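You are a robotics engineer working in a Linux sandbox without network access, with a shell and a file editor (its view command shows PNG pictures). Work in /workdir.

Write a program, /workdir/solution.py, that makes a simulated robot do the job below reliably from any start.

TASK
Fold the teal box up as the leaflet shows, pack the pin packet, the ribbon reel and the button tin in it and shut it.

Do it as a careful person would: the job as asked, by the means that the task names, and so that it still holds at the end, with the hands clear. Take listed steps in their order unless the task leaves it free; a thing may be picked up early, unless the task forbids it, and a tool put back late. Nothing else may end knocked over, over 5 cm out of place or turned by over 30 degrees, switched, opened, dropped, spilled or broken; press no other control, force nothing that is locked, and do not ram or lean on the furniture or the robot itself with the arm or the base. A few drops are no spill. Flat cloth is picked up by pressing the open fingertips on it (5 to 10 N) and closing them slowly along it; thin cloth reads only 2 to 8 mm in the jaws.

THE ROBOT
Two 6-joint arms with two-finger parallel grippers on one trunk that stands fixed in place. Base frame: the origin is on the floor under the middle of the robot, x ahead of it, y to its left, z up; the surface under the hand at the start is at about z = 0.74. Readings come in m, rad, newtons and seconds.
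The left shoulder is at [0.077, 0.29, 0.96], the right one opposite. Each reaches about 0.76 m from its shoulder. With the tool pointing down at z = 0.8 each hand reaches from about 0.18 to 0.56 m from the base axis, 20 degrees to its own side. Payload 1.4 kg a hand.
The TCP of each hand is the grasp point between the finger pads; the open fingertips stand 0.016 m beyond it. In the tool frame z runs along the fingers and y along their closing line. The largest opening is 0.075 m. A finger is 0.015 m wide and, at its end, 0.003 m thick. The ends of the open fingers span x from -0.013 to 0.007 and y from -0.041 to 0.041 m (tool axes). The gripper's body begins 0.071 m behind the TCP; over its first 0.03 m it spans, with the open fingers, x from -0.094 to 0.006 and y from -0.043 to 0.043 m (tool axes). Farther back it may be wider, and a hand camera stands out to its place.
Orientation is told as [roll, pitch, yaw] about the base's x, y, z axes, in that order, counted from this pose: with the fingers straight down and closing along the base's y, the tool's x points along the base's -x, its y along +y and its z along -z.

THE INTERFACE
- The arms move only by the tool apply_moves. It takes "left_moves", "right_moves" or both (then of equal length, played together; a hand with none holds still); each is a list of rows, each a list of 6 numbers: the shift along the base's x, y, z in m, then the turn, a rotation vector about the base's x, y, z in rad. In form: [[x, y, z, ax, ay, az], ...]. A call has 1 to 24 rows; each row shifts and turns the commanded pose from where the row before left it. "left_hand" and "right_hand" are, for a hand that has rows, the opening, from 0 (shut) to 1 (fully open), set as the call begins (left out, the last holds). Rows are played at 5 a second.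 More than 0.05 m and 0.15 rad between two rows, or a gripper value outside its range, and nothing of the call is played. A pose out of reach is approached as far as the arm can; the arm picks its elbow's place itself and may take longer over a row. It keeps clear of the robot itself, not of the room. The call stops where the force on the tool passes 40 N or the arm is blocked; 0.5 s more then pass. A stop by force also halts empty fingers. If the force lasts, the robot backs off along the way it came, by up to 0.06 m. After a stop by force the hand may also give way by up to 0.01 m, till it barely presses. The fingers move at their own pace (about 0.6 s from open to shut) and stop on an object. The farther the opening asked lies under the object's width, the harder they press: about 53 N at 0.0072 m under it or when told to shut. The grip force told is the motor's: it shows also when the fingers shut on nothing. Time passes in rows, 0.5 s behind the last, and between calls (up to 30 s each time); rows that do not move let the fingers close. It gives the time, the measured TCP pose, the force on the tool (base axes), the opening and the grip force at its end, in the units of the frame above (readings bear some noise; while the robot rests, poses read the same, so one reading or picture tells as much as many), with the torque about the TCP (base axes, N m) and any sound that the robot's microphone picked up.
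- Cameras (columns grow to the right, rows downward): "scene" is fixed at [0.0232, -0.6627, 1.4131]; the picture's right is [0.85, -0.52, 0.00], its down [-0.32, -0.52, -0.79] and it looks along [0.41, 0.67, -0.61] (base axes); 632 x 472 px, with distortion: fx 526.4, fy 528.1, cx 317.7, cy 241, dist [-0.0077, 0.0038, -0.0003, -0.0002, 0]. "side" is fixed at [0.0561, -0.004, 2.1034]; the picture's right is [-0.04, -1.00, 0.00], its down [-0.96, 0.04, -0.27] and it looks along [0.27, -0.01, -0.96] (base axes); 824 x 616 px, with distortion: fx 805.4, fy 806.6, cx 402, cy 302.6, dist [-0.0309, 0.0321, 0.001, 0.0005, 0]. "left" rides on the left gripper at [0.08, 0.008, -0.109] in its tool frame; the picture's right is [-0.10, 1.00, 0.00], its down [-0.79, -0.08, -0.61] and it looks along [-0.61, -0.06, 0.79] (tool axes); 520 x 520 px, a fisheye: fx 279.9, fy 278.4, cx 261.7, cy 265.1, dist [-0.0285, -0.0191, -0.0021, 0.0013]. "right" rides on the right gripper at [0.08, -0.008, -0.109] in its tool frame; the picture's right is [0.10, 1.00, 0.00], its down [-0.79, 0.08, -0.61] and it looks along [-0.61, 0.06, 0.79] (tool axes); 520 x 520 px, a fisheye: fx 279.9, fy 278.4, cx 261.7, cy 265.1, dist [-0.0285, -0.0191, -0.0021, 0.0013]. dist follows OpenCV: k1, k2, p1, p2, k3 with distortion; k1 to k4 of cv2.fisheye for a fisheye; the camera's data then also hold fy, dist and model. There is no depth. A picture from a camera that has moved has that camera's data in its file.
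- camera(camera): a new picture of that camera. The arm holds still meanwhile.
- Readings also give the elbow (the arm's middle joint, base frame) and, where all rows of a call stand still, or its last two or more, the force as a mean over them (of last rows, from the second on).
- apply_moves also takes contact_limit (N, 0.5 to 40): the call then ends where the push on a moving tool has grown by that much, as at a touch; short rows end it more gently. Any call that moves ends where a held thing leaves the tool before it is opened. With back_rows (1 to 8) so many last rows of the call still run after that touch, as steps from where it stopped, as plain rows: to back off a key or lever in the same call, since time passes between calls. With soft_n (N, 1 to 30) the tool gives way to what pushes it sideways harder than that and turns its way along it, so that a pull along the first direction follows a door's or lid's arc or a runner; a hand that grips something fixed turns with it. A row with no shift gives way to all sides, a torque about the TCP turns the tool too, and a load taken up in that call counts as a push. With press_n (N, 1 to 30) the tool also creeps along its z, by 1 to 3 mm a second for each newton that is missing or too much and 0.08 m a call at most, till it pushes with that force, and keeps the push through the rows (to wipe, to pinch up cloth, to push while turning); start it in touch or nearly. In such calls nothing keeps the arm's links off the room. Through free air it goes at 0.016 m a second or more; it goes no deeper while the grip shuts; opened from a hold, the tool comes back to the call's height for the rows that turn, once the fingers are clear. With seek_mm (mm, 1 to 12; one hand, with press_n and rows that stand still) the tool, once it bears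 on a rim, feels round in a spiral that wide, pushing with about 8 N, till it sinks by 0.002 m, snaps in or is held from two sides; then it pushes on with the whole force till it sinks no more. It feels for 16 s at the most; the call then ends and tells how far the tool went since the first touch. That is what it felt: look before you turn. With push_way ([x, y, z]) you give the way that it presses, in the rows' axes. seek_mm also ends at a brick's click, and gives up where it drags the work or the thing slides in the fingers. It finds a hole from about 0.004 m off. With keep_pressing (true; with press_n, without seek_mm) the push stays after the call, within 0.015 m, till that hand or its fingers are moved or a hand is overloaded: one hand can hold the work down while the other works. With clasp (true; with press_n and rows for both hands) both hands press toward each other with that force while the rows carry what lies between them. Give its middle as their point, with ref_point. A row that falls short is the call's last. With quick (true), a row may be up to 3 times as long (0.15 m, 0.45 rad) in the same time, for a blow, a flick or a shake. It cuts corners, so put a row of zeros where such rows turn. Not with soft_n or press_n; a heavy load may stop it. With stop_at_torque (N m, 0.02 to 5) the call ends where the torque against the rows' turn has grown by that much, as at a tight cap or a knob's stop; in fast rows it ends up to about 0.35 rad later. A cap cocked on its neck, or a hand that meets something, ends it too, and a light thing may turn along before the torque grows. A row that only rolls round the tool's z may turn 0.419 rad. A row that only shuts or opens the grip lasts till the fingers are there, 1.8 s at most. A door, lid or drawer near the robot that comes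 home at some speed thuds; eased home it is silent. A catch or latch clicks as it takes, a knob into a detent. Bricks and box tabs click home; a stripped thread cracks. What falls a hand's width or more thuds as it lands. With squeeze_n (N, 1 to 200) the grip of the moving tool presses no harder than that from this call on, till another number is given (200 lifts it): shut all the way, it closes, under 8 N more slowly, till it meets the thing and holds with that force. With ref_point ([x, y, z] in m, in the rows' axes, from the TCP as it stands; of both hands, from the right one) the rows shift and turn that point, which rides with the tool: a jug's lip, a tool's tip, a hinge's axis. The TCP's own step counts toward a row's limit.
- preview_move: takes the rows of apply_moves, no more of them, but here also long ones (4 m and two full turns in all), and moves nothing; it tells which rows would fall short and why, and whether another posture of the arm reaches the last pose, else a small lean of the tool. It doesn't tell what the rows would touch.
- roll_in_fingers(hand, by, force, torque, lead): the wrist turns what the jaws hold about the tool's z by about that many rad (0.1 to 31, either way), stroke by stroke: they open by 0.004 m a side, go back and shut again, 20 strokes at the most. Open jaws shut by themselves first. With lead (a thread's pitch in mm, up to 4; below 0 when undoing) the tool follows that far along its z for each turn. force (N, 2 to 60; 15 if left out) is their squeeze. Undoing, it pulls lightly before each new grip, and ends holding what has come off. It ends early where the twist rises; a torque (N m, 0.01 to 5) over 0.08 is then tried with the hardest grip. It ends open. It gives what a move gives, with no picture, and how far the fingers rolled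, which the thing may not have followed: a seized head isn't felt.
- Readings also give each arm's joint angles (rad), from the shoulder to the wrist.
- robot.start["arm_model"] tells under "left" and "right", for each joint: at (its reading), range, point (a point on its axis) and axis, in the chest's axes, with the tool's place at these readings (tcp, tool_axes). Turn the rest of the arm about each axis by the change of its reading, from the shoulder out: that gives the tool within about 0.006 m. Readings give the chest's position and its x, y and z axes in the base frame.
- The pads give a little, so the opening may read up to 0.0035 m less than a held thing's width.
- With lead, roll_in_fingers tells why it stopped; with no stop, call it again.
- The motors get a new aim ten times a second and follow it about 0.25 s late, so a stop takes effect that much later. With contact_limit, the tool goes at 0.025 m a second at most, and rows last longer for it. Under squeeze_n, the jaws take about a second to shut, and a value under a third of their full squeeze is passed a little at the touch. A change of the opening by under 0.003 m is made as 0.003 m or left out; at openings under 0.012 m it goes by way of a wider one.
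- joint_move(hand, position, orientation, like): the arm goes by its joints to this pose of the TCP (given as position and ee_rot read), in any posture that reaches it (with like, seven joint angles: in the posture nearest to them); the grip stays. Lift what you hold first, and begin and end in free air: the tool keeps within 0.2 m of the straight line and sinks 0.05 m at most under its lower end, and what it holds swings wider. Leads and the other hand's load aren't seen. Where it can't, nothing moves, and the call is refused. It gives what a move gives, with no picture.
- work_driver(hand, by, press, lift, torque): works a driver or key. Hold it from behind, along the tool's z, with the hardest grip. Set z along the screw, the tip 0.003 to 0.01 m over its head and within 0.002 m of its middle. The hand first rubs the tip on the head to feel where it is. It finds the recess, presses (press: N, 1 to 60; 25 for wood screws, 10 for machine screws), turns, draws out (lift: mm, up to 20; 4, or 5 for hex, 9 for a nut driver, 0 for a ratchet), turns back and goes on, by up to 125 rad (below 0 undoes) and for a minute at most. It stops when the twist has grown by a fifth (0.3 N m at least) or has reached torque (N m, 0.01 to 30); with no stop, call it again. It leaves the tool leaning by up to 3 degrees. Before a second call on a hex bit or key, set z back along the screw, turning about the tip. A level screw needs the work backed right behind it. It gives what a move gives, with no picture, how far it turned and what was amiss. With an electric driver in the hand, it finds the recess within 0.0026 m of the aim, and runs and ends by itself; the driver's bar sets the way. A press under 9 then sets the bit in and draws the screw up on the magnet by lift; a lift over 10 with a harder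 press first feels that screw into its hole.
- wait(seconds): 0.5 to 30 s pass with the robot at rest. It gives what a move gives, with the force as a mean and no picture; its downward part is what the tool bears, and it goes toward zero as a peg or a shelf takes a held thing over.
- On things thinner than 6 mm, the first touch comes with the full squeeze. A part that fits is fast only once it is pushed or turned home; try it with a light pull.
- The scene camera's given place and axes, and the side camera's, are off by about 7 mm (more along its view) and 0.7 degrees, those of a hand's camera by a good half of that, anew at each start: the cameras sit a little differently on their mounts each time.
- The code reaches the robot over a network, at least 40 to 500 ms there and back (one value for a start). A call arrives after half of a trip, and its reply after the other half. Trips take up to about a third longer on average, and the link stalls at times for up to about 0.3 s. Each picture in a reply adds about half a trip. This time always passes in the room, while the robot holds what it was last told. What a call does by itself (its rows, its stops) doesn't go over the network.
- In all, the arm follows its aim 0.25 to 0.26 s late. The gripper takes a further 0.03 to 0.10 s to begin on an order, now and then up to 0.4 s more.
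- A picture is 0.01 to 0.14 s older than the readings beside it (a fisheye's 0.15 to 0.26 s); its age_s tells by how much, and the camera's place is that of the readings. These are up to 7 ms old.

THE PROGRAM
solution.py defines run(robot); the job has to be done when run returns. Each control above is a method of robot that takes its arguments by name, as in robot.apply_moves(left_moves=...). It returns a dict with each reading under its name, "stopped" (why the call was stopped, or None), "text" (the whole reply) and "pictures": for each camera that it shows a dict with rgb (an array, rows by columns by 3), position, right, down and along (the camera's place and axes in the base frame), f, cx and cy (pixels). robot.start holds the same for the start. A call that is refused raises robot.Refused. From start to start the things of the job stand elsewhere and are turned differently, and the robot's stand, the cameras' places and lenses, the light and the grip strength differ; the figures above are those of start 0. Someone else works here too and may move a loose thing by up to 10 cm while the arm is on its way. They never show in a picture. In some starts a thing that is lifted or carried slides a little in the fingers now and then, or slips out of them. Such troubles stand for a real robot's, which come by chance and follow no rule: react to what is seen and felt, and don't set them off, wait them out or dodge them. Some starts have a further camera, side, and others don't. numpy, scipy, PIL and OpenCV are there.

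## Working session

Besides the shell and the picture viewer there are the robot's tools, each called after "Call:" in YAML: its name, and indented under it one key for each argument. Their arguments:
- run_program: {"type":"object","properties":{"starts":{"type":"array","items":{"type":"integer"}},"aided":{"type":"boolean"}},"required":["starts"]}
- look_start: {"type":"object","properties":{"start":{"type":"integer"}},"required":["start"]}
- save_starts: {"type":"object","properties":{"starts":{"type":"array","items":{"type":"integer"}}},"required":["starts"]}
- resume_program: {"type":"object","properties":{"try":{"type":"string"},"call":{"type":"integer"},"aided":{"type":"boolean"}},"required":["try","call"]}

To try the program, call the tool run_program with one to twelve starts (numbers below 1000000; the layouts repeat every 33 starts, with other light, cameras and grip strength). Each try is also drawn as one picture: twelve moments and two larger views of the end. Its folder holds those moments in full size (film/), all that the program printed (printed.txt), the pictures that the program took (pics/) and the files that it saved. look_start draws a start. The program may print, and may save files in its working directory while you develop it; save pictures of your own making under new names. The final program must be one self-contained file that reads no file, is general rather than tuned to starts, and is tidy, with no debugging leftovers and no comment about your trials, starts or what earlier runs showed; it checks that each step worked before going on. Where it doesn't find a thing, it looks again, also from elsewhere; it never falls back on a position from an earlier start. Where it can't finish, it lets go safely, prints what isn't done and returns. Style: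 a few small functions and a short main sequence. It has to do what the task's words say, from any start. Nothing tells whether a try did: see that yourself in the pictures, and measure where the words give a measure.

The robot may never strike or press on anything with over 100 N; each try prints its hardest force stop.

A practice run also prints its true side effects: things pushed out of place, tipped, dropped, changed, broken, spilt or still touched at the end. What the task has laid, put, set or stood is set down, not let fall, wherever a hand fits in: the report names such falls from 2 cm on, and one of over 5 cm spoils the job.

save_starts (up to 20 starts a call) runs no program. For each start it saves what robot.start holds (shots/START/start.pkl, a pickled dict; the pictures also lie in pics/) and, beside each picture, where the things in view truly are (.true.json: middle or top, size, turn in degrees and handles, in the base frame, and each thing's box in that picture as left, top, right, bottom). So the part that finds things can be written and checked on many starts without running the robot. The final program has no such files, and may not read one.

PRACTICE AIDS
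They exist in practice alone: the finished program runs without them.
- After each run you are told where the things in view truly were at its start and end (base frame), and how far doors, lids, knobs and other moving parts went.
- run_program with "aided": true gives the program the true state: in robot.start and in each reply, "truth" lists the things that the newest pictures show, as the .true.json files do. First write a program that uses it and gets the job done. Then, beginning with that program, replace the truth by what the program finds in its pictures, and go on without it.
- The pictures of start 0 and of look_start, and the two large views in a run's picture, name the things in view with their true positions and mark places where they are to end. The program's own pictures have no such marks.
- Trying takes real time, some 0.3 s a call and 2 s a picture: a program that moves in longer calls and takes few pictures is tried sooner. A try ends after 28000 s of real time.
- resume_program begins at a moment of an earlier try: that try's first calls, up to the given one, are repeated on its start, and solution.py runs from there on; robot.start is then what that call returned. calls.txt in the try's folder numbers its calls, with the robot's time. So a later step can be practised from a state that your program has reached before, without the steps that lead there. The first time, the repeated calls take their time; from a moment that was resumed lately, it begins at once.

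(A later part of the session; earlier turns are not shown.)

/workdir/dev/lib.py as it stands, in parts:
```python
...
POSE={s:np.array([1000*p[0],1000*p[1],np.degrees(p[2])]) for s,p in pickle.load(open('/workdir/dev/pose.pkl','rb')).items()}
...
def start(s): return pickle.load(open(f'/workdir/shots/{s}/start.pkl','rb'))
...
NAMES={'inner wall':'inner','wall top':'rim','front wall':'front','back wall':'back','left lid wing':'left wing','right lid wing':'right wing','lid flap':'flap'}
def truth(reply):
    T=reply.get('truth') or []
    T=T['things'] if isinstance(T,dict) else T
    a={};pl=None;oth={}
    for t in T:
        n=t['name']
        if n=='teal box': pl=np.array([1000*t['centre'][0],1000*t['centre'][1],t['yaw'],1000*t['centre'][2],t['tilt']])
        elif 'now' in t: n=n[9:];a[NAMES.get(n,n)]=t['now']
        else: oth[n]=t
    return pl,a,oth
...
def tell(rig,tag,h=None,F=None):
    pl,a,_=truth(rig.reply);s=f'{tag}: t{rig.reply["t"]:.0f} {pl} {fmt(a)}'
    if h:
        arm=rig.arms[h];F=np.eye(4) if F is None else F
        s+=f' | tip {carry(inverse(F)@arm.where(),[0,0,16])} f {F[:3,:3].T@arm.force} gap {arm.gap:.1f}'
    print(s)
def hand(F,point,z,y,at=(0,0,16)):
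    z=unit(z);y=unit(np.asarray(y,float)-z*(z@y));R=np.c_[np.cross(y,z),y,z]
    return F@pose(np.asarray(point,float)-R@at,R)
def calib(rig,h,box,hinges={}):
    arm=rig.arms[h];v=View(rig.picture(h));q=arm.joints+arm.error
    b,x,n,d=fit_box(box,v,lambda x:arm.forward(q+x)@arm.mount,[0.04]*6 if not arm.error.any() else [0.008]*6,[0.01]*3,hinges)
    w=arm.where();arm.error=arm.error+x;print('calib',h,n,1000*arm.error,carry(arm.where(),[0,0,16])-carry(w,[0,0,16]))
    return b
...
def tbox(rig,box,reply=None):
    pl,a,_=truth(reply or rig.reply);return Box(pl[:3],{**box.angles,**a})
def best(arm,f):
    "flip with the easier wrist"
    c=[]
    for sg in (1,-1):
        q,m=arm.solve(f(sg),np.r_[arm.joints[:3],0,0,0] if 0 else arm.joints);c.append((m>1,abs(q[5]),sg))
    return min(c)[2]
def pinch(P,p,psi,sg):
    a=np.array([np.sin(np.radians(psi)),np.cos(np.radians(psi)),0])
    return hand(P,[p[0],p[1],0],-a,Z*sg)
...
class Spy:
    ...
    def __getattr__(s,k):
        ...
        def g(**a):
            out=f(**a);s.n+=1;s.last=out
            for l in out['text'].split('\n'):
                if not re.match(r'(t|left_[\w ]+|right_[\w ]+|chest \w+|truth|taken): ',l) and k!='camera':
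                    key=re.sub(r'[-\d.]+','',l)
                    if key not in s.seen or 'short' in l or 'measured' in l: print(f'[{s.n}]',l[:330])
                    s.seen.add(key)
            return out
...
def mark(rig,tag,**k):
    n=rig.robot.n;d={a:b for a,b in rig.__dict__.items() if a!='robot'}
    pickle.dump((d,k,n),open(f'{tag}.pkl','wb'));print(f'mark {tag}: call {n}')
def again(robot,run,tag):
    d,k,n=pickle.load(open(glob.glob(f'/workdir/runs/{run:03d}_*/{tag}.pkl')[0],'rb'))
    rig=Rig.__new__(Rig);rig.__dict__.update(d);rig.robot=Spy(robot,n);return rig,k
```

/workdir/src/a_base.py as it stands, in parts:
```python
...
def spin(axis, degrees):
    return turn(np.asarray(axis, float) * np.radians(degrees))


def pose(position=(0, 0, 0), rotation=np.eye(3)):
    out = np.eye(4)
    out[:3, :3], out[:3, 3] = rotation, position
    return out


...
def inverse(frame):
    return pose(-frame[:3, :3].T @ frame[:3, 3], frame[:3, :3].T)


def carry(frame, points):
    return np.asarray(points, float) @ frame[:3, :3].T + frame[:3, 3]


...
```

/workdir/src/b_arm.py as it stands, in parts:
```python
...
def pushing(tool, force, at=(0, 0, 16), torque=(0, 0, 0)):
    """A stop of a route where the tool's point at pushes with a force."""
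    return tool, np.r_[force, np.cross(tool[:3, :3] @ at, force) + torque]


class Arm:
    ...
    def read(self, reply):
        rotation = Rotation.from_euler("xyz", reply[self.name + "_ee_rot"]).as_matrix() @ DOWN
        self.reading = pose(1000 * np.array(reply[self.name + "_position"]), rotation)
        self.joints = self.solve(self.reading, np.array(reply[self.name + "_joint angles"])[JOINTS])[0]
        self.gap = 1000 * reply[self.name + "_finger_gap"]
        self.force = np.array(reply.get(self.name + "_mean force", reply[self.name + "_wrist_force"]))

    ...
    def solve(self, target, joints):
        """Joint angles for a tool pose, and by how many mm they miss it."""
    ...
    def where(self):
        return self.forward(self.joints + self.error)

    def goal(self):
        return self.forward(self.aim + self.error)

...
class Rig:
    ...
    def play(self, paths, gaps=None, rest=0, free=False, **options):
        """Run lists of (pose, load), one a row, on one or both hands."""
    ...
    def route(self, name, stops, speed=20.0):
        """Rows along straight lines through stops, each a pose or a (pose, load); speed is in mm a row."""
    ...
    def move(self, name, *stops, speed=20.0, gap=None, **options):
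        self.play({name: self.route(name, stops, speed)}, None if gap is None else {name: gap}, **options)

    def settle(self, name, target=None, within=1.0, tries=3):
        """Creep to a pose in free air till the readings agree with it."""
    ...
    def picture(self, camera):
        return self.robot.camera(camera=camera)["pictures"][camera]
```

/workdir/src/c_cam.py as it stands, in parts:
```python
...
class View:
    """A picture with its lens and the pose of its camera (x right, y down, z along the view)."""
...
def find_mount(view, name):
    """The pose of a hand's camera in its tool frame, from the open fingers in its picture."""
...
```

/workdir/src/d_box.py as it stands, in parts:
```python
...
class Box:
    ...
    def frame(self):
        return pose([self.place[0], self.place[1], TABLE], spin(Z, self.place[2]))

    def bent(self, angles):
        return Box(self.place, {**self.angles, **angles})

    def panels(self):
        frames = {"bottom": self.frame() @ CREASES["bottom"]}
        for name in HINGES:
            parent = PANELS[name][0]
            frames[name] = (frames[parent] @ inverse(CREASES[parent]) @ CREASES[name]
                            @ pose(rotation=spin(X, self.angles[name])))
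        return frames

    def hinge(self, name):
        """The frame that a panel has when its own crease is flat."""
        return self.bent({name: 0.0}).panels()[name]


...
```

Call:
run_program:
  starts: [24]
  aided: true

```text
start 24: the program ran to its end; ended at 27 s after 17 calls; force stops 0; side effects: none; picture: runs/016_start24/film.png
truly, at the start (base frame, m): teal box middle [0.421, -0.031, 0.741], turned -115.0 degrees; pin packet middle [0.479, 0.328, 0.756], turned 10.0 degrees; teal box inside top [0.423, -0.032, 0.743], turned -115.0 degrees; ribbon reel middle [0.494, 0.254, 0.756], turned -173.0 degrees; button tin middle [0.495, 0.178, 0.756], turned -1.0 degrees; teal box inner wall middle [0.287, 0.03, 0.741], turned to 0.0 degrees (shut 90.0, open 0.0); teal box right front ear middle [0.287, -0.083, 0.741], turned to -0.0 degrees (shut 90.0, open 0.0); teal box wall top middle [0.309, 0.02, 0.741], turned to -0.0 degrees (shut 90.0, open 0.0); teal box front wall middle [0.332, 0.01, 0.741], turned to -0.0 degrees (shut 90.0, open 0.0); teal box right side middle [0.378, -0.125, 0.741], turned to 0.0 degrees (shut 90.0, open 0.0); teal box left front ear middle [0.373, 0.104, 0.741], turned to -0.0 degrees (shut 90.0, open 0.0); teal box left side middle [0.464, 0.062, 0.741], turned to 0.0 degrees (shut 90.0, open 0.0); goods tray middle [0.489, 0.254, 0.745], turned 7.0 degrees; teal box right back ear middle [0.467, -0.166, 0.741], turned to 0.0 degrees (shut 90.0, open 0.0); teal box back wall middle [0.51, -0.072, 0.741], turned to -0.0 degrees (shut 90.0, open 0.0); teal box left back ear middle [0.553, 0.021, 0.741], turned to 0.0 degrees (shut 90.0, open 0.0)
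truly, at the end (base frame, m): teal box middle [0.421, -0.03, 0.742], turned -115.0 degrees; pin packet middle [0.479, 0.328, 0.756], turned 10.0 degrees; teal box inside top [0.422, -0.031, 0.743], turned -115.0 degrees; ribbon reel middle [0.494, 0.254, 0.756], turned -173.0 degrees; button tin middle [0.495, 0.178, 0.756], turned -1.0 degrees; teal box right front ear middle [0.287, -0.082, 0.746], turned to 10.1 degrees (shut 90.0, open 0.0); teal box left side middle [0.464, 0.063, 0.742], turned to -0.0 degrees (shut 90.0, open 0.0); teal box right side middle [0.377, -0.124, 0.742], turned to -0.0 degrees (shut 90.0, open 0.0); teal box left back ear middle [0.552, 0.022, 0.742], turned to 0.0 degrees (shut 90.0, open 0.0); teal box left front ear middle [0.373, 0.105, 0.742], turned to 0.0 degrees (shut 90.0, open 0.0); teal box front wall middle [0.331, 0.011, 0.742], turned to 0.1 degrees (shut 90.0, open 0.0); teal box wall top middle [0.309, 0.021, 0.742], turned to -0.0 degrees (shut 90.0, open 0.0); teal box inner wall middle [0.287, 0.032, 0.742], turned to -0.0 degrees (shut 90.0, open 0.0); teal box back wall middle [0.51, -0.071, 0.742], turned to -0.0 degrees (shut 90.0, open 0.0); teal box right back ear middle [0.466, -0.165, 0.742], turned to 0.0 degrees (shut 90.0, open 0.0); goods tray middle [0.489, 0.254, 0.745], turned 7.0 degrees
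truly, parts that move: teal box inner wall turns from 90 (shut) to 0 (open) degrees: 0 at the start, 0 to 0 on the way, -0 at the end; teal box right front ear turns from 90 (shut) to 0 (open) degrees: -0 at the start, -0 to 10.1 on the way, 10.1 at the end; teal box wall top turns from 90 (shut) to 0 (open) degrees: -0 at the start, -0 to -0 on the way, -0 at the end; teal box front wall turns from 90 (shut) to 0 (open) degrees: -0 at the start, -0 to 0.1 on the way, 0.1 at the end; teal box right side turns from 90 (shut) to 0 (open) degrees: 0 at the start, 0 to 0 on the way, -0 at the end; teal box left front ear turns from 90 (shut) to 0 (open) degrees: -0 at the start, -0 to -0 on the way, 0 at the end; teal box left side turns from 90 (shut) to 0 (open) degrees: 0 at the start, 0 to 0 on the way, -0 at the end; teal box right back ear turns from 90 (shut) to 0 (open) degrees: 0 at the start, 0 to 0 on the way, 0 at the end
[1] left joints allow a turn about the tool's z of: [2.094, -2.443]
[1] right joints allow a turn about the tool's z of: [2.443, -1.745]
calib right 168 [-11.2  -7.9  15.8  -5.5 -13.9 -43.4] [-0.2 -4.2 -0.6]
calib right 153 [-17.2  -4.3  15.3 -10.5  -9.  -51.9] [ 2.8 -1.6 -1.1]
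roll: t17 [ 421.  -31. -115.  742.    0.] RF10 | tip [-0.9 13.7  9.9] f [-0.3 -0.  14.5] gap 50.1
off: t21 [ 421.  -30. -115.  742.    0.] RF10
mark ear: call 15
sg 1 (array([ 0.1,  0.7,  2.4, -0.6,  0.8,  0.8]), np.float64(0.009538163125602704))
[16] right hand out of reach, approached as far as the arm can: row 21 (row 21: the arm would meet the robot's body; short by 0.01 m and 0.0 rad)
there: t27 [ 421.  -30. -115.  742.    0.] RF10 | tip [131.8 -74.4  53.1] f [0.4 1.2 0.3] gap 29.4
t: 27.2
left_position: [0.4701, 0.0739, 0.8288]
left_ee_rot: [0.107, -0.201, -2.012]
left_wrist_force: [0.5, 0.0, 1.0]
left_torque: [0.04, 0.02, 0.03]
left_finger_gap: 0.0
left_grasp_force: 45.0
left_joint angles: [0.529, 0.763, 0.0, 1.361, 0.892, 1.382, -1.461]
left_elbow: [0.2349, 0.198, 1.1508]
right_position: [0.2947, -0.1249, 0.8035]
right_ee_rot: [0.944, 0.049, -0.459]
right_wrist_force: [0.9, -0.9, 0.3]
right_torque: [0.02, 0.01, 0.0]
right_finger_gap: 0.0294
right_grasp_force: 0.1
right_joint angles: [0.15, 0.393, 0.0, 2.766, -0.66, 0.822, 0.894]
right_elbow: [0.179, -0.282, 1.2038]
left joints allow a turn about the tool's z of: [0.524, -3.665]
right joints allow a turn about the tool's z of: [1.047, 0.0]
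chest position: [-0.0001, -0.0001, 0.9601]
chest axes: [[1.0, 0.0, 0.0], [0.0, 1.0, 0.0], [0.0, 0.0, 1.0]]
```

```bash
cd /workdir; cat > solution.py <<'E'
import sys;sys.path.insert(0,'/workdir/dev')
from lib import *
def run(robot):
    rig=Rig(Spy(robot));box=Box(POSE[24]);h='right';arm=rig.arms[h]
    for k in HANDS: rig.arms[k].mount=find_mount(View(robot.start['pictures'][k]),k)[0]
    def st(z,al,gap,y=-19):
        return hand(H,[0,y,z],spin(X,al)@-Z,Y*sg,at=(0,-gap/2*sg,16))
    ear='right back ear';N=17;roll=24;B=box.frame()
    H=box.hinge(ear)@pose([-4.5,0,0]);R=H[:3,:3];sg=-1
    hold=lambda z:hand(box.frame(),[-112,0,z],[0.2,0.1,-1],Y)
    if rig.arms['left'].solve(hold(50),rig.arms['left'].joints)[1]>1: hold=lambda z:hand(box.frame(),[-112,0,z],[0.2,0.1,-1],-Y)
    rig.play({h:rig.route(h,[st(40,-2,75)]),'left':rig.route('left',[pose([250,330,980],DOWN)])},{h:75},rest=1,free=True)
    calib(rig,h,box)
    rig.move(h,st(22,-2,75),speed=8,free=True);rig.settle(h);calib(rig,h,box);rig.settle(h,st(7,-2,75))
    rig.move(h,st(2,-2,75),pushing(st(2,-2,75),-N*Z,(0,-15*sg,16)),speed=6)
    rig.move(h,pushing(st(2,-2,70),-N*Z,(0,-20*sg,16)),rest=3,gap=0,squeeze_n=9)
    rig.move(h,pushing(st(2,0,70),-N*Z,(0,-33*sg,16),R@[40,0,0]),pushing(st(2,roll,66),-N*Z,(0,-33*sg,16),R@[70,0,0]),speed=28,rest=0);tell(rig,'roll',h,H)
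    rig.move(h,pushing(st(2,roll,75),-3*Z,(0,-33*sg,16)),rest=1,gap=75,squeeze_n=200,speed=40)
    rig.move(h,st(15,roll,75,y=-8),st(60,-2,75),speed=12);tell(rig,'off');box=tbox(rig,box);B=box.frame()
    mark(rig,'ear',box=box)
    def at(phi,sg): return pinch(box.bent({'right side':phi}).panels()['right side'],(-40,27),0,sg)
    sg=best(arm,lambda s:at(35,s));T=at(35,sg);print('sg',sg,arm.solve(T,arm.joints),carry(inverse(B)@T,[0,0,16]))
    low=lambda x,y,z,g=30:pose(carry(B,[x,y,z])-T[:3,:3]@[0,-sg*g/2,16],T[:3,:3])
    rig.play({h:rig.route(h,[low(140,100,60),low(138,100,15)]),'left':rig.route('left',[hold(80),hold(20)])},{h:30,'left':0},rest=1,free=True)
    calib(rig,h,box);rig.move('left',hold(2),pushing(hold(2),-7*Z),speed=6);rig.settle(h,low(130,114,4.5))
    rig.move(h,low(107,114,3.5),speed=5);tell(rig,'under',h,B)
    rig.move(h,low(107,110,12),low(105,40,14),speed=8);tell(rig,'slid',h,B);rig.picture(h)
    rig.move(h,low(105,40,17,8),gap=8,speed=6);rig.move(h,T,gap=0,rest=2);tell(rig,'shut',h,B)
    rig.move('left',hold(100),pose([250,330,980],DOWN));mark(rig,'pinch',box=box,sg=sg)
    a=35
    for b in (45,70,90,105):
        rig.move(h,*[pushing(at(p,sg),-5*Z,torque=B[:3,1]*-250) for p in np.linspace(a,b,4)],speed=25,rest=1);tell(rig,f'phi{b}',h,B);print('  tq',1000*B[:3,:3].T@rig.reply['right_torque']);a=b
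    rig.picture(h)
    rig.move(h,at(90,sg),gap=60,rest=2);tell(rig,'open')
    rig.move(h,at(90,sg)@pose([0,0,-70]));tell(rig,'off')
    for k in range(2): print(truth(robot.wait(seconds=10))[1]['right side'])
E
```

```text
(no output)
```

Call:
run_program:
  starts: [24]
  aided: true

```text
start 24: the program ran to its end; ended at 78 s after 37 calls; force stops 0; side effects: none; picture: runs/017_start24/film.png
truly, at the start (base frame, m): teal box middle [0.421, -0.031, 0.741], turned -115.0 degrees; pin packet middle [0.479, 0.328, 0.756], turned 10.0 degrees; teal box inside top [0.423, -0.032, 0.743], turned -115.0 degrees; ribbon reel middle [0.494, 0.254, 0.756], turned -173.0 degrees; button tin middle [0.495, 0.178, 0.756], turned -1.0 degrees; teal box inner wall middle [0.287, 0.03, 0.741], turned to 0.0 degrees (shut 90.0, open 0.0); teal box right front ear middle [0.287, -0.083, 0.741], turned to -0.0 degrees (shut 90.0, open 0.0); teal box wall top middle [0.309, 0.02, 0.741], turned to -0.0 degrees (shut 90.0, open 0.0); teal box front wall middle [0.332, 0.01, 0.741], turned to -0.0 degrees (shut 90.0, open 0.0); teal box right side middle [0.378, -0.125, 0.741], turned to 0.0 degrees (shut 90.0, open 0.0); teal box left front ear middle [0.373, 0.104, 0.741], turned to -0.0 degrees (shut 90.0, open 0.0); teal box left side middle [0.464, 0.062, 0.741], turned to 0.0 degrees (shut 90.0, open 0.0); goods tray middle [0.489, 0.254, 0.745], turned 7.0 degrees; teal box right back ear middle [0.467, -0.166, 0.741], turned to 0.0 degrees (shut 90.0, open 0.0); teal box back wall middle [0.51, -0.072, 0.741], turned to -0.0 degrees (shut 90.0, open 0.0); teal box left back ear middle [0.553, 0.021, 0.741], turned to 0.0 degrees (shut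 90.0, open 0.0)
truly, at the end (base frame, m): teal box middle [0.422, -0.03, 0.741], turned -113.0 degrees; pin packet middle [0.479, 0.328, 0.756], turned 10.0 degrees; teal box inside top [0.424, -0.031, 0.743], turned -113.0 degrees; ribbon reel middle [0.494, 0.254, 0.756], turned -173.0 degrees; button tin middle [0.495, 0.178, 0.756], turned -1.0 degrees; teal box right side middle [0.381, -0.125, 0.742], turned to 0.4 degrees (shut 90.0, open 0.0); teal box right back ear middle [0.471, -0.163, 0.742], turned to 1.1 degrees (shut 90.0, open 0.0); teal box back wall middle [0.513, -0.069, 0.742], turned to 0.0 degrees (shut 90.0, open 0.0); teal box right front ear middle [0.289, -0.085, 0.742], turned to 0.0 degrees (shut 90.0, open 0.0); teal box front wall middle [0.332, 0.009, 0.742], turned to 0.1 degrees (shut 90.0, open 0.0); teal box right lid wing middle [0.563, -0.193, 0.742], turned to 0.0 degrees (shut 90.0, open 0.0); teal box lid middle [0.598, -0.106, 0.742], turned to -0.0 degrees (shut 90.0, open 0.0); teal box wall top middle [0.309, 0.019, 0.742], turned to -0.0 degrees (shut 90.0, open 0.0); teal box left side middle [0.463, 0.065, 0.742], turned to 0.1 degrees (shut 90.0, open 0.0); teal box left back ear middle [0.553, 0.025, 0.742], turned to 0.1 degrees (shut 90.0, open 0.0); teal box inner wall middle [0.287, 0.029, 0.742], turned to -0.0 degrees (shut 90.0, open 0.0)
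truly, parts that move: teal box inner wall turns from 90 (shut) to 0 (open) degrees: 0 at the start, 0 to 0 on the way, -0 at the end; teal box right front ear turns from 90 (shut) to 0 (open) degrees: -0 at the start, -0 to -0 on the way, 0 at the end; teal box wall top turns from 90 (shut) to 0 (open) degrees: -0 at the start, -0 to -0 on the way, -0 at the end; teal box front wall turns from 90 (shut) to 0 (open) degrees: -0 at the start, -0 to 0.1 on the way, 0.1 at the end; teal box right side turns from 90 (shut) to 0 (open) degrees: 0 at the start, -0.1 to 0.4 on the way, 0.4 at the end; teal box left front ear turns from 90 (shut) to 0 (open) degrees: -0 at the start, -0 to 0.1 on the way, 0.1 at the end; teal box left side turns from 90 (shut) to 0 (open) degrees: 0 at the start, -0.1 to 0.1 on the way, 0.1 at the end; teal box right back ear turns from 90 (shut) to 0 (open) degrees: 0 at the start, 0 to 1.9 on the way, 1.1 at the end
[1] left joints allow a turn about the tool's z of: [2.094, -2.443]
[1] right joints allow a turn about the tool's z of: [2.967, -1.222]
calib right 234 [ -7.   -5.4   6.2  -3.4 -16.6 -36.9] [ 1.  -0.8  0.4]
calib right 221 [-12.8  -5.9  10.2  -3.5 -15.6 -47.5] [ 0.1 -3.2 -0.6]
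roll: t17 [ 423.  -32. -114.  741.    0.] RB2 | tip [-1.8  7.1 10.5] f [-0.4  0.  10.9] gap 45.9
off: t21 [ 421.  -31. -115.  742.    0.] RB2
mark ear: call 14
sg 1 (array([ 0. ,  0.7,  2.3, -0.4,  0.7,  0.7]), np.float64(0.004106401512287335)) [103.6  40.   16.8]
calib right 206 [-13.7  -8.3  10.3  -4.  -23.  -46. ] [0.3 0.4 2. ]
under: t35 [ 424.  -31. -114.  742.    0.]  | tip [107.6 117.9  15.7] f [ 5.8 -0.7  3.6] gap 29.7
slid: t37 [ 425.  -30. -113.  742.    0.]  | tip [97.6 36.6 24.8] f [-0.2  0.8 -2.7] gap 29.4
shut: t40 [ 425.  -30. -113.  742.    0.]  | tip [105.5  35.1  12.4] f [ 0.1 -1.1  1.2] gap 0.0
mark pinch: call 28
phi45: t48 [ 423.  -32. -113.  742.    0.]  | tip [109.3  36.3   4.6] f [-0.5  0.1  0.6] gap 0.0
  tq [15.1 62.2 10. ]
phi70: t50 [ 423.  -32. -113.  742.    0.]  | tip [109.5  30.6   8.2] f [ 0.4 -2.7  0.6] gap 0.0
  tq [32. 26. 10.]
phi90: t52 [ 423.  -32. -113.  742.    0.]  | tip [93.1 32.4 14.2] f [ 2.5 -1.4  0.2] gap 0.0
  tq [ 23.6  44.1 -20. ]
phi105: t53 [ 423.  -32. -113.  742.    0.]  | tip [78.7 37.1 12. ] f [ 2.7 -1.5  0.5] gap 0.0
  tq [19.3 53.2 40. ]
open: t55 [ 422.  -30. -113.  741.    0.] 
off: t56 [ 422.  -30. -113.  741.    0.] 
0.4
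0.4
```

```bash
cd /workdir; python3 - <<'E'
s=open('dev/lib.py').read()
s=s.replace("""a[NAMES.get(n,n)]=t['now']""","""a[NAMES.get(n,n)]=t['now'];oth[NAMES.get(n,n)]=t""")
s=s.replace("if key not in s.seen or 'short' in l","if 'joints allow' in l: continue\n                    if key not in s.seen or 'short' in l")
s+='''
def zof(rig,n):
    t=truth(rig.reply)[2].get(n);return None if t is None else round(1000*t['centre'][2]-741.5,1)
'''
open('dev/lib.py','w').write(s)
E
cat > solution.py <<'E'
import sys;sys.path.insert(0,'/workdir/dev')
from lib import *
def run(robot):
    rig=Rig(Spy(robot));box=Box(POSE[24]);h='right';arm=rig.arms[h];B=box.frame();R=B[:3,:3];y0=40
    for k in HANDS: rig.arms[k].mount=find_mount(View(robot.start['pictures'][k]),k)[0]
    hold=lambda z:hand(box.frame(),[-105,y0,z],[0.2,0.1,-1],-Y)
    sg=1
    def sc(x,z,lam,sig=0,g=75):
        r=spin(Y,lam)@spin(X,sig)
        return hand(B,[x,y0,z],r@-Z,r@-X*sg,at=(0.5,-g/2*sg,16))
    c=(0.5,-37.5*sg,16)
    def show(tag):
        T=inverse(B)@arm.where();tell(rig,tag);print('    tip',carry(T,[0.5,-arm.gap/2*sg,16]),'f',R.T@arm.force,'side z',zof(rig,'right side'))
    rig.play({h:rig.route(h,[sc(131,40,4)]),'left':rig.route('left',[hold(120),hold(30)])},{'left':0},rest=1,free=True)
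    calib(rig,h,box);calib(rig,'left',box)
    rig.move('left',hold(3),pushing(hold(3),-11*Z),speed=8)
    rig.move(h,sc(131,12,4.5),speed=8,free=True);rig.settle(h);calib(rig,h,box);rig.settle(h,sc(130,5,4.5))
    mark(rig,'hover',box=box)
    F=-R@X
    rig.move(h,pushing(sc(130,0,4.5),-3*Z,c),speed=5);show('down')
    rig.move(h,pushing(sc(124.6,0,4.5),-2*Z+6*F,c),speed=5);show('push')
    rig.move(h,pushing(sc(124.4,14,4.5),0.5*Z+5*F,c),speed=5);show('lift')
    rig.move(h,pushing(sc(124.4,14,4.5,28),0.5*Z+5*F,c),speed=16);show('twist')
    rig.move(h,pushing(sc(124.4,14,30,28),0.5*Z+4*F,c),speed=16);show('lean30')
    rig.move(h,pushing(sc(122,14,50,22),0.5*Z+3*F,c),speed=16);show('lean50')
    rig.move(h,sc(109,12,55,0),speed=12);show('under');rig.picture(h)
    mark(rig,'under',box=box)
E
```

```text
(no output)
```

Call:
run_program:
  starts: [24]
  aided: true

```text
start 24: the program ran to its end; ended at 26 s after 19 calls; force stops 0; side effects: notions right side is still touched; notions left side is still touched; picture: runs/018_start24/film.png
truly, at the start (base frame, m): teal box middle [0.421, -0.031, 0.741], turned -115.0 degrees; pin packet middle [0.479, 0.328, 0.756], turned 10.0 degrees; teal box inside top [0.423, -0.032, 0.743], turned -115.0 degrees; ribbon reel middle [0.494, 0.254, 0.756], turned -173.0 degrees; button tin middle [0.495, 0.178, 0.756], turned -1.0 degrees; teal box inner wall middle [0.287, 0.03, 0.741], turned to 0.0 degrees (shut 90.0, open 0.0); teal box right front ear middle [0.287, -0.083, 0.741], turned to -0.0 degrees (shut 90.0, open 0.0); teal box wall top middle [0.309, 0.02, 0.741], turned to -0.0 degrees (shut 90.0, open 0.0); teal box front wall middle [0.332, 0.01, 0.741], turned to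 -0.0 degrees (shut 90.0, open 0.0); teal box right side middle [0.378, -0.125, 0.741], turned to 0.0 degrees (shut 90.0, open 0.0); teal box left front ear middle [0.373, 0.104, 0.741], turned to -0.0 degrees (shut 90.0, open 0.0); teal box left side middle [0.464, 0.062, 0.741], turned to 0.0 degrees (shut 90.0, open 0.0); goods tray middle [0.489, 0.254, 0.745], turned 7.0 degrees; teal box right back ear middle [0.467, -0.166, 0.741], turned to 0.0 degrees (shut 90.0, open 0.0); teal box back wall middle [0.51, -0.072, 0.741], turned to -0.0 degrees (shut 90.0, open 0.0); teal box left back ear middle [0.553, 0.021, 0.741], turned to 0.0 degrees (shut 90.0, open 0.0)
truly, at the end (base frame, m): teal box middle [0.421, -0.031, 0.742], turned -115.0 degrees; pin packet middle [0.479, 0.328, 0.756], turned 10.0 degrees; teal box inside top [0.422, -0.032, 0.744], turned -115.0 degrees; ribbon reel middle [0.494, 0.254, 0.756], turned -173.0 degrees; button tin middle [0.495, 0.178, 0.756], turned -1.0 degrees; teal box left side middle [0.464, 0.063, 0.741], turned to 0.4 degrees (shut 90.0, open 0.0); teal box right side middle [0.378, -0.125, 0.743], turned to 0.1 degrees (shut 90.0, open 0.0); teal box left back ear middle [0.553, 0.021, 0.742], turned to 0.3 degrees (shut 90.0, open 0.0); teal box right back ear middle [0.466, -0.165, 0.743], turned to 0.0 degrees (shut 90.0, open 0.0); teal box back wall middle [0.51, -0.072, 0.742], turned to 0.2 degrees (shut 90.0, open 0.0); teal box left front ear middle [0.373, 0.104, 0.742], turned to 0.1 degrees (shut 90.0, open 0.0); teal box right front ear middle [0.287, -0.083, 0.743], turned to -0.0 degrees (shut 90.0, open 0.0); teal box left lid wing middle [0.636, -0.028, 0.742], turned to 0.1 degrees (shut 90.0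, open 0.0); teal box right lid wing middle [0.558, -0.197, 0.743], turned to -0.0 degrees (shut 90.0, open 0.0); teal box front wall middle [0.332, 0.01, 0.742], turned to -0.0 degrees (shut 90.0, open 0.0); teal box lid middle [0.595, -0.111, 0.743], turned to -0.0 degrees (shut 90.0, open 0.0)
truly, parts that move: teal box inner wall turns from 90 (shut) to 0 (open) degrees: 0 at the start, 0 to 0 on the way, 0 at the end; teal box right front ear turns from 90 (shut) to 0 (open) degrees: -0 at the start, -0 to -0 on the way, -0 at the end; teal box wall top turns from 90 (shut) to 0 (open) degrees: -0 at the start, -0 to -0 on the way, -0 at the end; teal box front wall turns from 90 (shut) to 0 (open) degrees: -0 at the start, -0 to -0 on the way, -0 at the end; teal box right side turns from 90 (shut) to 0 (open) degrees: 0 at the start, 0 to 0.1 on the way, 0.1 at the end; teal box left front ear turns from 90 (shut) to 0 (open) degrees: -0 at the start, -0 to 0.1 on the way, 0.1 at the end; teal box left side turns from 90 (shut) to 0 (open) degrees: 0 at the start, -0.1 to 2.9 on the way, 0.4 at the end; teal box right back ear turns from 90 (shut) to 0 (open) degrees: 0 at the start, 0 to 0 on the way, 0 at the end
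calib right 162 [ -3.   -5.5   0.3   6.2  -8.7 -48.4] [-1.6 -1.8  2.3]
calib left 159 [-2.8 -4.6  4.  -5.6 12.5 -2.3] [2.3 2.9 0.3]
calib right 130 [ -5.4  -4.7   0.    5.2 -10.4 -48.8] [ 0.5 -0.5 -0.2]
mark hover: call 11
down: t16 [ 421.  -32. -115.  742.    0.] 
    tip [129.5  40.7   0.7] f [-0.5  1.1  9.1] side z 0.5
push: t17 [ 421.  -32. -115.  742.    0.] 
    tip [120.4  40.5   1.4] f [ 7.  -1.   4.1] side z 0.5
lift: t18 [ 421.  -31. -115.  745.    2.] LS2
    tip [120.2  41.5  11.6] f [ 4.8  0.1 -1.2] side z 7.5
twist: t20 [ 421.  -31. -115.  744.    2.] LS2
    tip [119.2  39.5  13.1] f [ 2.8  1.9 -0.8] side z 6.5
lean30: t22 [ 421.  -31. -115.  746.    3.] LS3
    tip [121.5  40.8  15.5] f [ 2.   1.6 -1.4] side z 9.5
lean50: t24 [ 421.  -31. -115.  745.    3.] LS2
    tip [123.5  41.   11.5] f [ 2.4 -0.1  0.6] side z 8.5
under: t26 [ 421.  -31. -115.  742.    1.] 
    tip [122.   40.9   1.5] f [ 6.7 -1.3  3.8] side z 1.5
mark under: call 19
```

```bash
cd /workdir; cat > solution.py <<'E'
import sys;sys.path.insert(0,'/workdir/dev')
from lib import *
def run(robot):
    rig,k=again(robot,18,'hover');box=k['box'];h='right';arm=rig.arms[h];B=box.frame();R=B[:3,:3];y0=40;sg=1
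    def sc(x,z,lam,sig=0,gam=0,g=75):
        r=spin(Y,lam)@spin(Z,gam)@spin(X,sig)
        return hand(B,[x,y0+5,z],r@-Z,r@-X*sg,at=(-5,-g/2*sg,16))
    c=(-5,-37.5*sg,16)
    def show(tag):
        T=inverse(B)@arm.where();tell(rig,tag);print('    hi',carry(T,[-5,-arm.gap/2*sg,16]),'lo',carry(T,[6,-arm.gap/2*sg,16]),'f',R.T@arm.force,'side z',zof(rig,'right side'))
    F=-R@X
    rig.move(h,sc(130,5,4.5,0,14),pushing(sc(130,0,4.5,0,14),-2*Z,c),speed=8)
    rig.move(h,pushing(sc(124.6,0,4.5,0,14),-2*Z+6*F,c),speed=5);show('push')
    rig.move(h,pushing(sc(123,18,4.5,0,14),0.5*Z+5*F,c),speed=5);show('lift')
    rig.move(h,pushing(sc(123,18,4.5,30,14),0.5*Z+5*F,c),speed=16);show('twist')
    rig.move(h,pushing(sc(124,18,4.5,30,-10),0.5*Z+5*F,c),speed=16);show('yaw')
    rig.move(h,pushing(sc(124,18,30,28,-5),0.5*Z+4*F,c),speed=16);show('lean30')
    rig.move(h,pushing(sc(122,17,50,15),0.5*Z+3*F,c),speed=16);show('lean50')
    rig.move(h,pushing(sc(109,14,55,0),0.5*Z+1*F,c),speed=12);show('under');rig.picture(h)
    mark(rig,'under',box=box)
E
```

```text
(no output)
```

Call:
resume_program:
  try: "018_start24"
  call: 11
  aided: true

```text
start 24: the program ran to its end; ended at 29 s after 9 calls; force stops 0; side effects: notions right side is still touched; notions left side is still touched; picture: runs/019_start24/film.png
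truly, at the start (base frame, m): teal box middle [0.421, -0.031, 0.741], turned -115.0 degrees; pin packet middle [0.479, 0.328, 0.756], turned 10.0 degrees; teal box inside top [0.423, -0.032, 0.743], turned -115.0 degrees; ribbon reel middle [0.494, 0.254, 0.756], turned -173.0 degrees; button tin middle [0.495, 0.178, 0.756], turned -1.0 degrees; teal box inner wall middle [0.287, 0.03, 0.741], turned to 0.0 degrees (shut 90.0, open 0.0); teal box right front ear middle [0.287, -0.083, 0.741], turned to -0.0 degrees (shut 90.0, open 0.0); teal box wall top middle [0.309, 0.02, 0.741], turned to -0.0 degrees (shut 90.0, open 0.0); teal box front wall middle [0.332, 0.01, 0.741], turned to -0.0 degrees (shut 90.0, open 0.0); teal box right side middle [0.378, -0.125, 0.741], turned to 0.0 degrees (shut 90.0, open 0.0); teal box left front ear middle [0.373, 0.104, 0.741], turned to -0.0 degrees (shut 90.0, open 0.0); teal box left side middle [0.464, 0.062, 0.741], turned to 0.0 degrees (shut 90.0, open 0.0); goods tray middle [0.489, 0.254, 0.745], turned 7.0 degrees; teal box right back ear middle [0.467, -0.166, 0.741], turned to 0.0 degrees (shut 90.0, open 0.0); teal box back wall middle [0.51, -0.072, 0.741], turned to -0.0 degrees (shut 90.0, open 0.0); teal box left back ear middle [0.553, 0.021, 0.741], turned to 0.0 degrees (shut 90.0, open 0.0)
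truly, at the end (base frame, m): teal box middle [0.421, -0.031, 0.75], turned -115.0 degrees; pin packet middle [0.479, 0.328, 0.756], turned 10.0 degrees; teal box inside top [0.423, -0.032, 0.751], turned -115.0 degrees; ribbon reel middle [0.494, 0.254, 0.756], turned -173.0 degrees; button tin middle [0.495, 0.178, 0.756], turned -1.0 degrees; teal box left side middle [0.464, 0.062, 0.741], turned to 5.6 degrees (shut 90.0, open 0.0); teal box right side middle [0.379, -0.124, 0.761], turned to 1.5 degrees (shut 90.0, open 0.0); teal box left back ear middle [0.553, 0.022, 0.742], turned to 0.3 degrees (shut 90.0, open 0.0); teal box right back ear middle [0.468, -0.165, 0.761], turned to 0.0 degrees (shut 90.0, open 0.0); teal box back wall middle [0.511, -0.072, 0.75], turned to 1.7 degrees (shut 90.0, open 0.0); teal box left front ear middle [0.373, 0.104, 0.742], turned to 0.1 degrees (shut 90.0, open 0.0); teal box right front ear middle [0.288, -0.083, 0.761], turned to -0.0 degrees (shut 90.0, open 0.0); teal box right lid wing middle [0.56, -0.196, 0.762], turned to -0.0 degrees (shut 90.0, open 0.0); teal box left lid wing middle [0.637, -0.027, 0.744], turned to 0.7 degrees (shut 90.0, open 0.0); teal box front wall middle [0.332, 0.01, 0.75], turned to 0.0 degrees (shut 90.0, open 0.0); teal box lid middle [0.596, -0.11, 0.753], turned to 0.0 degrees (shut 90.0, open 0.0)
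truly, parts that move: teal box inner wall turns from 90 (shut) to 0 (open) degrees: 0 at the start, 0 to 0 on the way, 0 at the end; teal box right front ear turns from 90 (shut) to 0 (open) degrees: -0 at the start, -0 to -0 on the way, -0 at the end; teal box wall top turns from 90 (shut) to 0 (open) degrees: -0 at the start, -0 to -0 on the way, -0 at the end; teal box front wall turns from 90 (shut) to 0 (open) degrees: -0 at the start, -0 to -0 on the way, 0 at the end; teal box right side turns from 90 (shut) to 0 (open) degrees: 0 at the start, 0 to 1.5 on the way, 1.5 at the end; teal box left front ear turns from 90 (shut) to 0 (open) degrees: -0 at the start, -0 to 0.1 on the way, 0.1 at the end; teal box left side turns from 90 (shut) to 0 (open) degrees: 0 at the start, -0.1 to 5.6 on the way, 5.6 at the end; teal box right back ear turns from 90 (shut) to 0 (open) degrees: 0 at the start, 0 to 0 on the way, 0 at the end
push: t18 [ 421.  -32. -115.  742.    0.] 
    hi [120.9  44.8   1.4] lo [123.6  34.1   1.3] f [ 6.9 -2.7  4.1] side z 0.5
lift: t20 [ 421.  -31. -115.  746.    3.] LS3
    hi [120.4  45.4  15.3] lo [123.   34.7  15. ] f [ 5.6 -0.2 -1.9] side z 10.5
twist: t22 [ 421.  -31. -115.  748.    4.] LS4
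    hi [118.8  44.9  18.3] lo [120.6  35.7  12.6] f [ 3.7  0.4 -1.3] side z 13.5
yaw: t23 [ 421.  -31. -115.  748.    4.] LS4
    hi [121.1  45.3  18. ] lo [119.2  35.8  12.7] f [ 5.2 -1.3 -0.1] side z 14.5
lean30: t25 [ 421.  -31. -115.  749.    5.] B2 LS5
    hi [120.1  46.7  20.8] lo [116.8  37.   16.6] f [ 3.   0.  -2.1] side z 17.5
lean50: t27 [ 421.  -31. -115.  749.    5.] B2 LS5
    hi [119.4  47.3  16.8] lo [117.1  36.7  14.8] f [ 2.2 -0.4  0.6] side z 17.5
under: t29 [ 421.  -31. -115.  750.    6.] B2 LS6
    hi [109.1  49.4  10.8] lo [109.   38.4  10.6] f [ 1.7 -1.   0. ] side z 18.5
mark under: call 20
```

```bash
cd /workdir; tail -2 runs/019_start24/calls.txt; cat > solution.py <<'E'
import sys;sys.path.insert(0,'/workdir/dev')
from lib import *
def run(robot):
    rig,k=again(robot,19,'under');box=k['box'];h='right';arm=rig.arms[h];B=box.frame();R=B[:3,:3];sg=1
    def at(phi): return pinch(box.bent({'right side':phi}).panels()['right side'],(-43,27),0,sg)
    rig.move(h,at(35),gap=8,speed=14);tell(rig,'near',h,B)
    rig.move(h,at(35),gap=0,rest=1);tell(rig,'shut',h,B)
    rig.move('left',pose(60*Z)@rig.arms['left'].goal(),pose([250,330,980],rig.arms['left'].goal()[:3,:3]));mark(rig,'pinch',box=box)
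    a=35
    for b in (45,70,90,105):
        rig.move(h,*[pushing(at(p),-5*Z,torque=B[:3,1]*-250) for p in np.linspace(a,b,4)],speed=25,rest=1);tell(rig,f'phi{b}',h,B);print('  tq',1000*B[:3,:3].T@rig.reply['right_torque']);a=b
    mark(rig,'over',box=box)
    rig.move(h,at(85),gap=60,rest=2);tell(rig,'open')
    rig.move(h,at(85)@pose([0,0,-70]));tell(rig,'off')
    for k in range(2): print(truth(robot.wait(seconds=10))[1]['right side'])
E
```

```text
19 28.6 s apply_moves
20 28.6 s camera
```

Call:
resume_program:
  try: "019_start24"
  call: 20
  aided: true

```text
start 24: the program ran to its end; ended at 73 s after 12 calls; force stops 0; side effects: none; picture: runs/020_start24/film.png
truly, at the start (base frame, m): teal box middle [0.421, -0.031, 0.741], turned -115.0 degrees; pin packet middle [0.479, 0.328, 0.756], turned 10.0 degrees; teal box inside top [0.423, -0.032, 0.743], turned -115.0 degrees; ribbon reel middle [0.494, 0.254, 0.756], turned -173.0 degrees; button tin middle [0.495, 0.178, 0.756], turned -1.0 degrees; teal box inner wall middle [0.287, 0.03, 0.741], turned to 0.0 degrees (shut 90.0, open 0.0); teal box right front ear middle [0.287, -0.083, 0.741], turned to -0.0 degrees (shut 90.0, open 0.0); teal box wall top middle [0.309, 0.02, 0.741], turned to -0.0 degrees (shut 90.0, open 0.0); teal box front wall middle [0.332, 0.01, 0.741], turned to -0.0 degrees (shut 90.0, open 0.0); teal box right side middle [0.378, -0.125, 0.741], turned to 0.0 degrees (shut 90.0, open 0.0); teal box left front ear middle [0.373, 0.104, 0.741], turned to -0.0 degrees (shut 90.0, open 0.0); teal box left side middle [0.464, 0.062, 0.741], turned to 0.0 degrees (shut 90.0, open 0.0); goods tray middle [0.489, 0.254, 0.745], turned 7.0 degrees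; teal box right back ear middle [0.467, -0.166, 0.741], turned to 0.0 degrees (shut 90.0, open 0.0); teal box back wall middle [0.51, -0.072, 0.741], turned to -0.0 degrees (shut 90.0, open 0.0); teal box left back ear middle [0.553, 0.021, 0.741], turned to 0.0 degrees (shut 90.0, open 0.0)
truly, at the end (base frame, m): teal box middle [0.43, -0.018, 0.741], turned -115.0 degrees; pin packet middle [0.479, 0.328, 0.756], turned 10.0 degrees; teal box inside top [0.431, -0.019, 0.743], turned -115.0 degrees; ribbon reel middle [0.494, 0.254, 0.756], turned -173.0 degrees; button tin middle [0.495, 0.178, 0.756], turned -1.0 degrees; teal box right side middle [0.389, -0.104, 0.758], turned to 50.2 degrees (shut 90.0, open 0.0); teal box right back ear middle [0.477, -0.146, 0.758], turned to 0.0 degrees (shut 90.0, open 0.0); teal box back wall middle [0.519, -0.06, 0.742], turned to 0.3 degrees (shut 90.0, open 0.0); teal box right front ear middle [0.298, -0.061, 0.758], turned to -0.0 degrees (shut 90.0, open 0.0); teal box right lid wing middle [0.565, -0.185, 0.742], turned to 0.0 degrees (shut 90.0, open 0.0); teal box front wall middle [0.341, 0.024, 0.742], turned to 0.3 degrees (shut 90.0, open 0.0); teal box lid middle [0.603, -0.1, 0.742], turned to -0.3 degrees (shut 90.0, open 0.0); teal box wall top middle [0.318, 0.035, 0.742], turned to -0.0 degrees (shut 90.0, open 0.0); teal box left side middle [0.474, 0.075, 0.742], turned to 1.1 degrees (shut 90.0, open 0.0); teal box left back ear middle [0.562, 0.033, 0.742], turned to 0.4 degrees (shut 90.0, open 0.0); teal box inner wall middle [0.296, 0.045, 0.742], turned to -0.0 degrees (shut 90.0, open 0.0)
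truly, parts that move: teal box inner wall turns from 90 (shut) to 0 (open) degrees: 0 at the start, 0 to 0 on the way, -0 at the end; teal box right front ear turns from 90 (shut) to 0 (open) degrees: -0 at the start, -0 to -0 on the way, -0 at the end; teal box wall top turns from 90 (shut) to 0 (open) degrees: -0 at the start, -0 to -0 on the way, -0 at the end; teal box front wall turns from 90 (shut) to 0 (open) degrees: -0 at the start, -0 to 0.4 on the way, 0.3 at the end; teal box right side turns from 90 (shut) to 0 (open) degrees: 0 at the start, 0 to 103.5 on the way, 50.2 at the end; teal box left front ear turns from 90 (shut) to 0 (open) degrees: -0 at the start, -0 to 0.1 on the way, 0.1 at the end; teal box left side turns from 90 (shut) to 0 (open) degrees: 0 at the start, -0.1 to 6.8 on the way, 1.1 at the end; teal box right back ear turns from 90 (shut) to 0 (open) degrees: 0 at the start, 0 to 0 on the way, 0 at the end
near: t30 [ 422.  -31. -114.  751.    7.] LS7 LW2 RS12 | tip [94.3 42.6 20.8] f [-2.  -1.   1.5] gap 9.0
shut: t36 [ 422.  -32. -114.  750.    6.] LS6 RS26 | tip [93.4 43.  22.7] f [-2.2 -1.6  0.7] gap 2.4
mark pinch: call 24
phi45: t44 [ 418.  -45. -116.  741.    0.] RS45 | tip [104.8  41.2   9.8] f [-1.2  0.9 -0.6] gap 2.4
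  tq [-26.5 273.9 -10. ]
phi70: t46 [ 418.  -44. -116.  742.    0.] RS71 | tip [99.4 39.5 14.1] f [ 1.2 -0.4  1.1] gap 2.4
  tq [-28.7 206.8 -40. ]
phi90: t47 [ 421.  -35. -115.  742.    0.] RS89 | tip [85.4 38.7 16.9] f [ 0.3 -1.3  1. ] gap 2.4
  tq [-70.  176.9 -20. ]
phi105: t49 [ 424.  -30. -114.  742.    0.] RS104 | tip [75.8 39.1 17.7] f [ 1.9 -2.1  1.3] gap 2.4
  tq [-182.5  158.4  -10. ]
mark over: call 28
open: t51 [ 430.  -18. -115.  741.    0.] RS50
off: t52 [ 430.  -18. -115.  741.    0.] RS50
50.2
50.2
```

```bash
cd /workdir; cat > solution.py <<'E'
import sys;sys.path.insert(0,'/workdir/dev')
from lib import *
def run(robot):
    rig,k=again(robot,20,'over');box=k['box'];h='right';arm=rig.arms[h];B=box.frame();R=B[:3,:3];sg=1;n='right side'
    def at(phi,d=27): return pinch(box.bent({n:phi}).panels()[n],(-43,d),0,sg)
    def arc(a,b,m=-200): rig.move(h,*[pushing(at(p),-5*Z,torque=B[:3,1]*m) for p in np.linspace(a,b,6)],speed=25,rest=1);tell(rig,f'  at {b}')
    def free(a):
        rig.move(h,at(a),gap=50,rest=1);rig.move(h,at(a,90));tell(rig,'  free');return tbox(rig,box)
    def take():
        a=box.angles[n];rig.move(h,at(a,90),at(a),gap=30,speed=12);rig.move(h,at(a),gap=0,rest=1);return a
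    rig.robot.wait(seconds=25);print('held 25 s at 104')
    arc(105,65,-50);box=free(65)
    a=take();arc(a,135);arc(135,80,-50);box=free(80)
    a=take();arc(a,32,100);arc(32,55,0);box=free(55)
    a=take();arc(a,135)
    B=box.frame();rig.move(h,pushing(at(135),-2*Z),gap=24,rest=1);tell(rig,'opened')
    # the outer finger stays on the outer face while the inner one leaves
    rig.move(h,at(100,90),speed=12);tell(rig,'left');box=tbox(rig,box)
    mark(rig,'end',box=box)
E
```

```text
(no output)
```

Call:
resume_program:
  try: "020_start24"
  call: 28
  aided: true

```text
start 24: the program crashed; ended at 84 s after 6 calls; force stops 0; side effects: notions right side is still touched; picture: runs/021_start24/film.png
truly, at the start (base frame, m): teal box middle [0.421, -0.031, 0.741], turned -115.0 degrees; pin packet middle [0.479, 0.328, 0.756], turned 10.0 degrees; teal box inside top [0.423, -0.032, 0.743], turned -115.0 degrees; ribbon reel middle [0.494, 0.254, 0.756], turned -173.0 degrees; button tin middle [0.495, 0.178, 0.756], turned -1.0 degrees; teal box inner wall middle [0.287, 0.03, 0.741], turned to 0.0 degrees (shut 90.0, open 0.0); teal box right front ear middle [0.287, -0.083, 0.741], turned to -0.0 degrees (shut 90.0, open 0.0); teal box wall top middle [0.309, 0.02, 0.741], turned to -0.0 degrees (shut 90.0, open 0.0); teal box front wall middle [0.332, 0.01, 0.741], turned to -0.0 degrees (shut 90.0, open 0.0); teal box right side middle [0.378, -0.125, 0.741], turned to 0.0 degrees (shut 90.0, open 0.0); teal box left front ear middle [0.373, 0.104, 0.741], turned to -0.0 degrees (shut 90.0, open 0.0); teal box left side middle [0.464, 0.062, 0.741], turned to 0.0 degrees (shut 90.0, open 0.0); goods tray middle [0.489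, 0.254, 0.745], turned 7.0 degrees; teal box right back ear middle [0.467, -0.166, 0.741], turned to 0.0 degrees (shut 90.0, open 0.0); teal box back wall middle [0.51, -0.072, 0.741], turned to -0.0 degrees (shut 90.0, open 0.0); teal box left back ear middle [0.553, 0.021, 0.741], turned to 0.0 degrees (shut 90.0, open 0.0)
truly, at the end (base frame, m): teal box middle [0.411, -0.045, 0.742], turned -114.0 degrees; pin packet middle [0.479, 0.328, 0.756], turned 10.0 degrees; teal box inside top [0.413, -0.045, 0.743], turned -114.0 degrees; ribbon reel middle [0.494, 0.254, 0.756], turned -173.0 degrees; button tin middle [0.495, 0.178, 0.756], turned -1.0 degrees; teal box right side middle [0.373, -0.128, 0.76], turned to 60.7 degrees (shut 90.0, open 0.0); teal box right back ear middle [0.462, -0.169, 0.76], turned to 0.0 degrees (shut 90.0, open 0.0); teal box back wall middle [0.501, -0.085, 0.741], turned to 0.0 degrees (shut 90.0, open 0.0); teal box right front ear middle [0.282, -0.087, 0.76], turned to -0.0 degrees (shut 90.0, open 0.0); teal box right lid wing middle [0.55, -0.209, 0.742], turned to 0.0 degrees (shut 90.0, open 0.0); teal box front wall middle [0.322, -0.004, 0.742], turned to 0.4 degrees (shut 90.0, open 0.0); teal box lid middle [0.586, -0.123, 0.742], turned to -0.0 degrees (shut 90.0, open 0.0); teal box wall top middle [0.299, 0.006, 0.742], turned to -0.0 degrees (shut 90.0, open 0.0); teal box left side middle [0.454, 0.049, 0.742], turned to 1.1 degrees (shut 90.0, open 0.0); teal box left back ear middle [0.543, 0.009, 0.742], turned to 0.3 degrees (shut 90.0, open 0.0); teal box inner wall middle [0.277, 0.016, 0.742], turned to -0.0 degrees (shut 90.0, open 0.0)
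truly, parts that move: teal box inner wall turns from 90 (shut) to 0 (open) degrees: 0 at the start, 0 to 0 on the way, -0 at the end; teal box right front ear turns from 90 (shut) to 0 (open) degrees: -0 at the start, -0 to -0 on the way, -0 at the end; teal box wall top turns from 90 (shut) to 0 (open) degrees: -0 at the start, -0 to -0 on the way, -0 at the end; teal box front wall turns from 90 (shut) to 0 (open) degrees: -0 at the start, -0 to 0.4 on the way, 0.4 at the end; teal box right side turns from 90 (shut) to 0 (open) degrees: 0 at the start, 0 to 104.4 on the way, 60.7 at the end; teal box left front ear turns from 90 (shut) to 0 (open) degrees: -0 at the start, -0 to 0.1 on the way, 0.1 at the end; teal box left side turns from 90 (shut) to 0 (open) degrees: 0 at the start, 0 to 6.8 on the way, 1.1 at the end; teal box right back ear turns from 90 (shut) to 0 (open) degrees: 0 at the start, 0 to 0 on the way, 0 at the end
held 25 s at 104
  at 65: t78 [ 411.  -44. -114.  742.    0.] RS67
  free: t80 [ 411.  -44. -114.  742.    0.] RS61
Traceback (most recent call last):
  File "solution.py", line 13, in run
    a=take();arc(a,135);arc(135,80,-50);box=free(80)
             ~~~^^^^^^^
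  File "solution.py", line 6, in arc
    def arc(a,b,m=-200): rig.move(h,*[pushing(at(p),-5*Z,torque=B[:3,1]*m) for p in np.linspace(a,b,6)],speed=25,rest=1);tell(rig,f'  at {b}')
                         ~~~~~~~~^^^^^^^^^^^^^^^^^^^^^^^^^^^^^^^^^^^^^^^^^^^^^^^^^^^^^^^^^^^^^^^^^^^^^^^^^^^^^^^^^^^^^^^
  File "lib", line 213, in move
  File "lib", line 180, in play
  File "lib", line 145, in row
lib.Trouble: the right hand cannot reach [ 426. -116.  778.]
```

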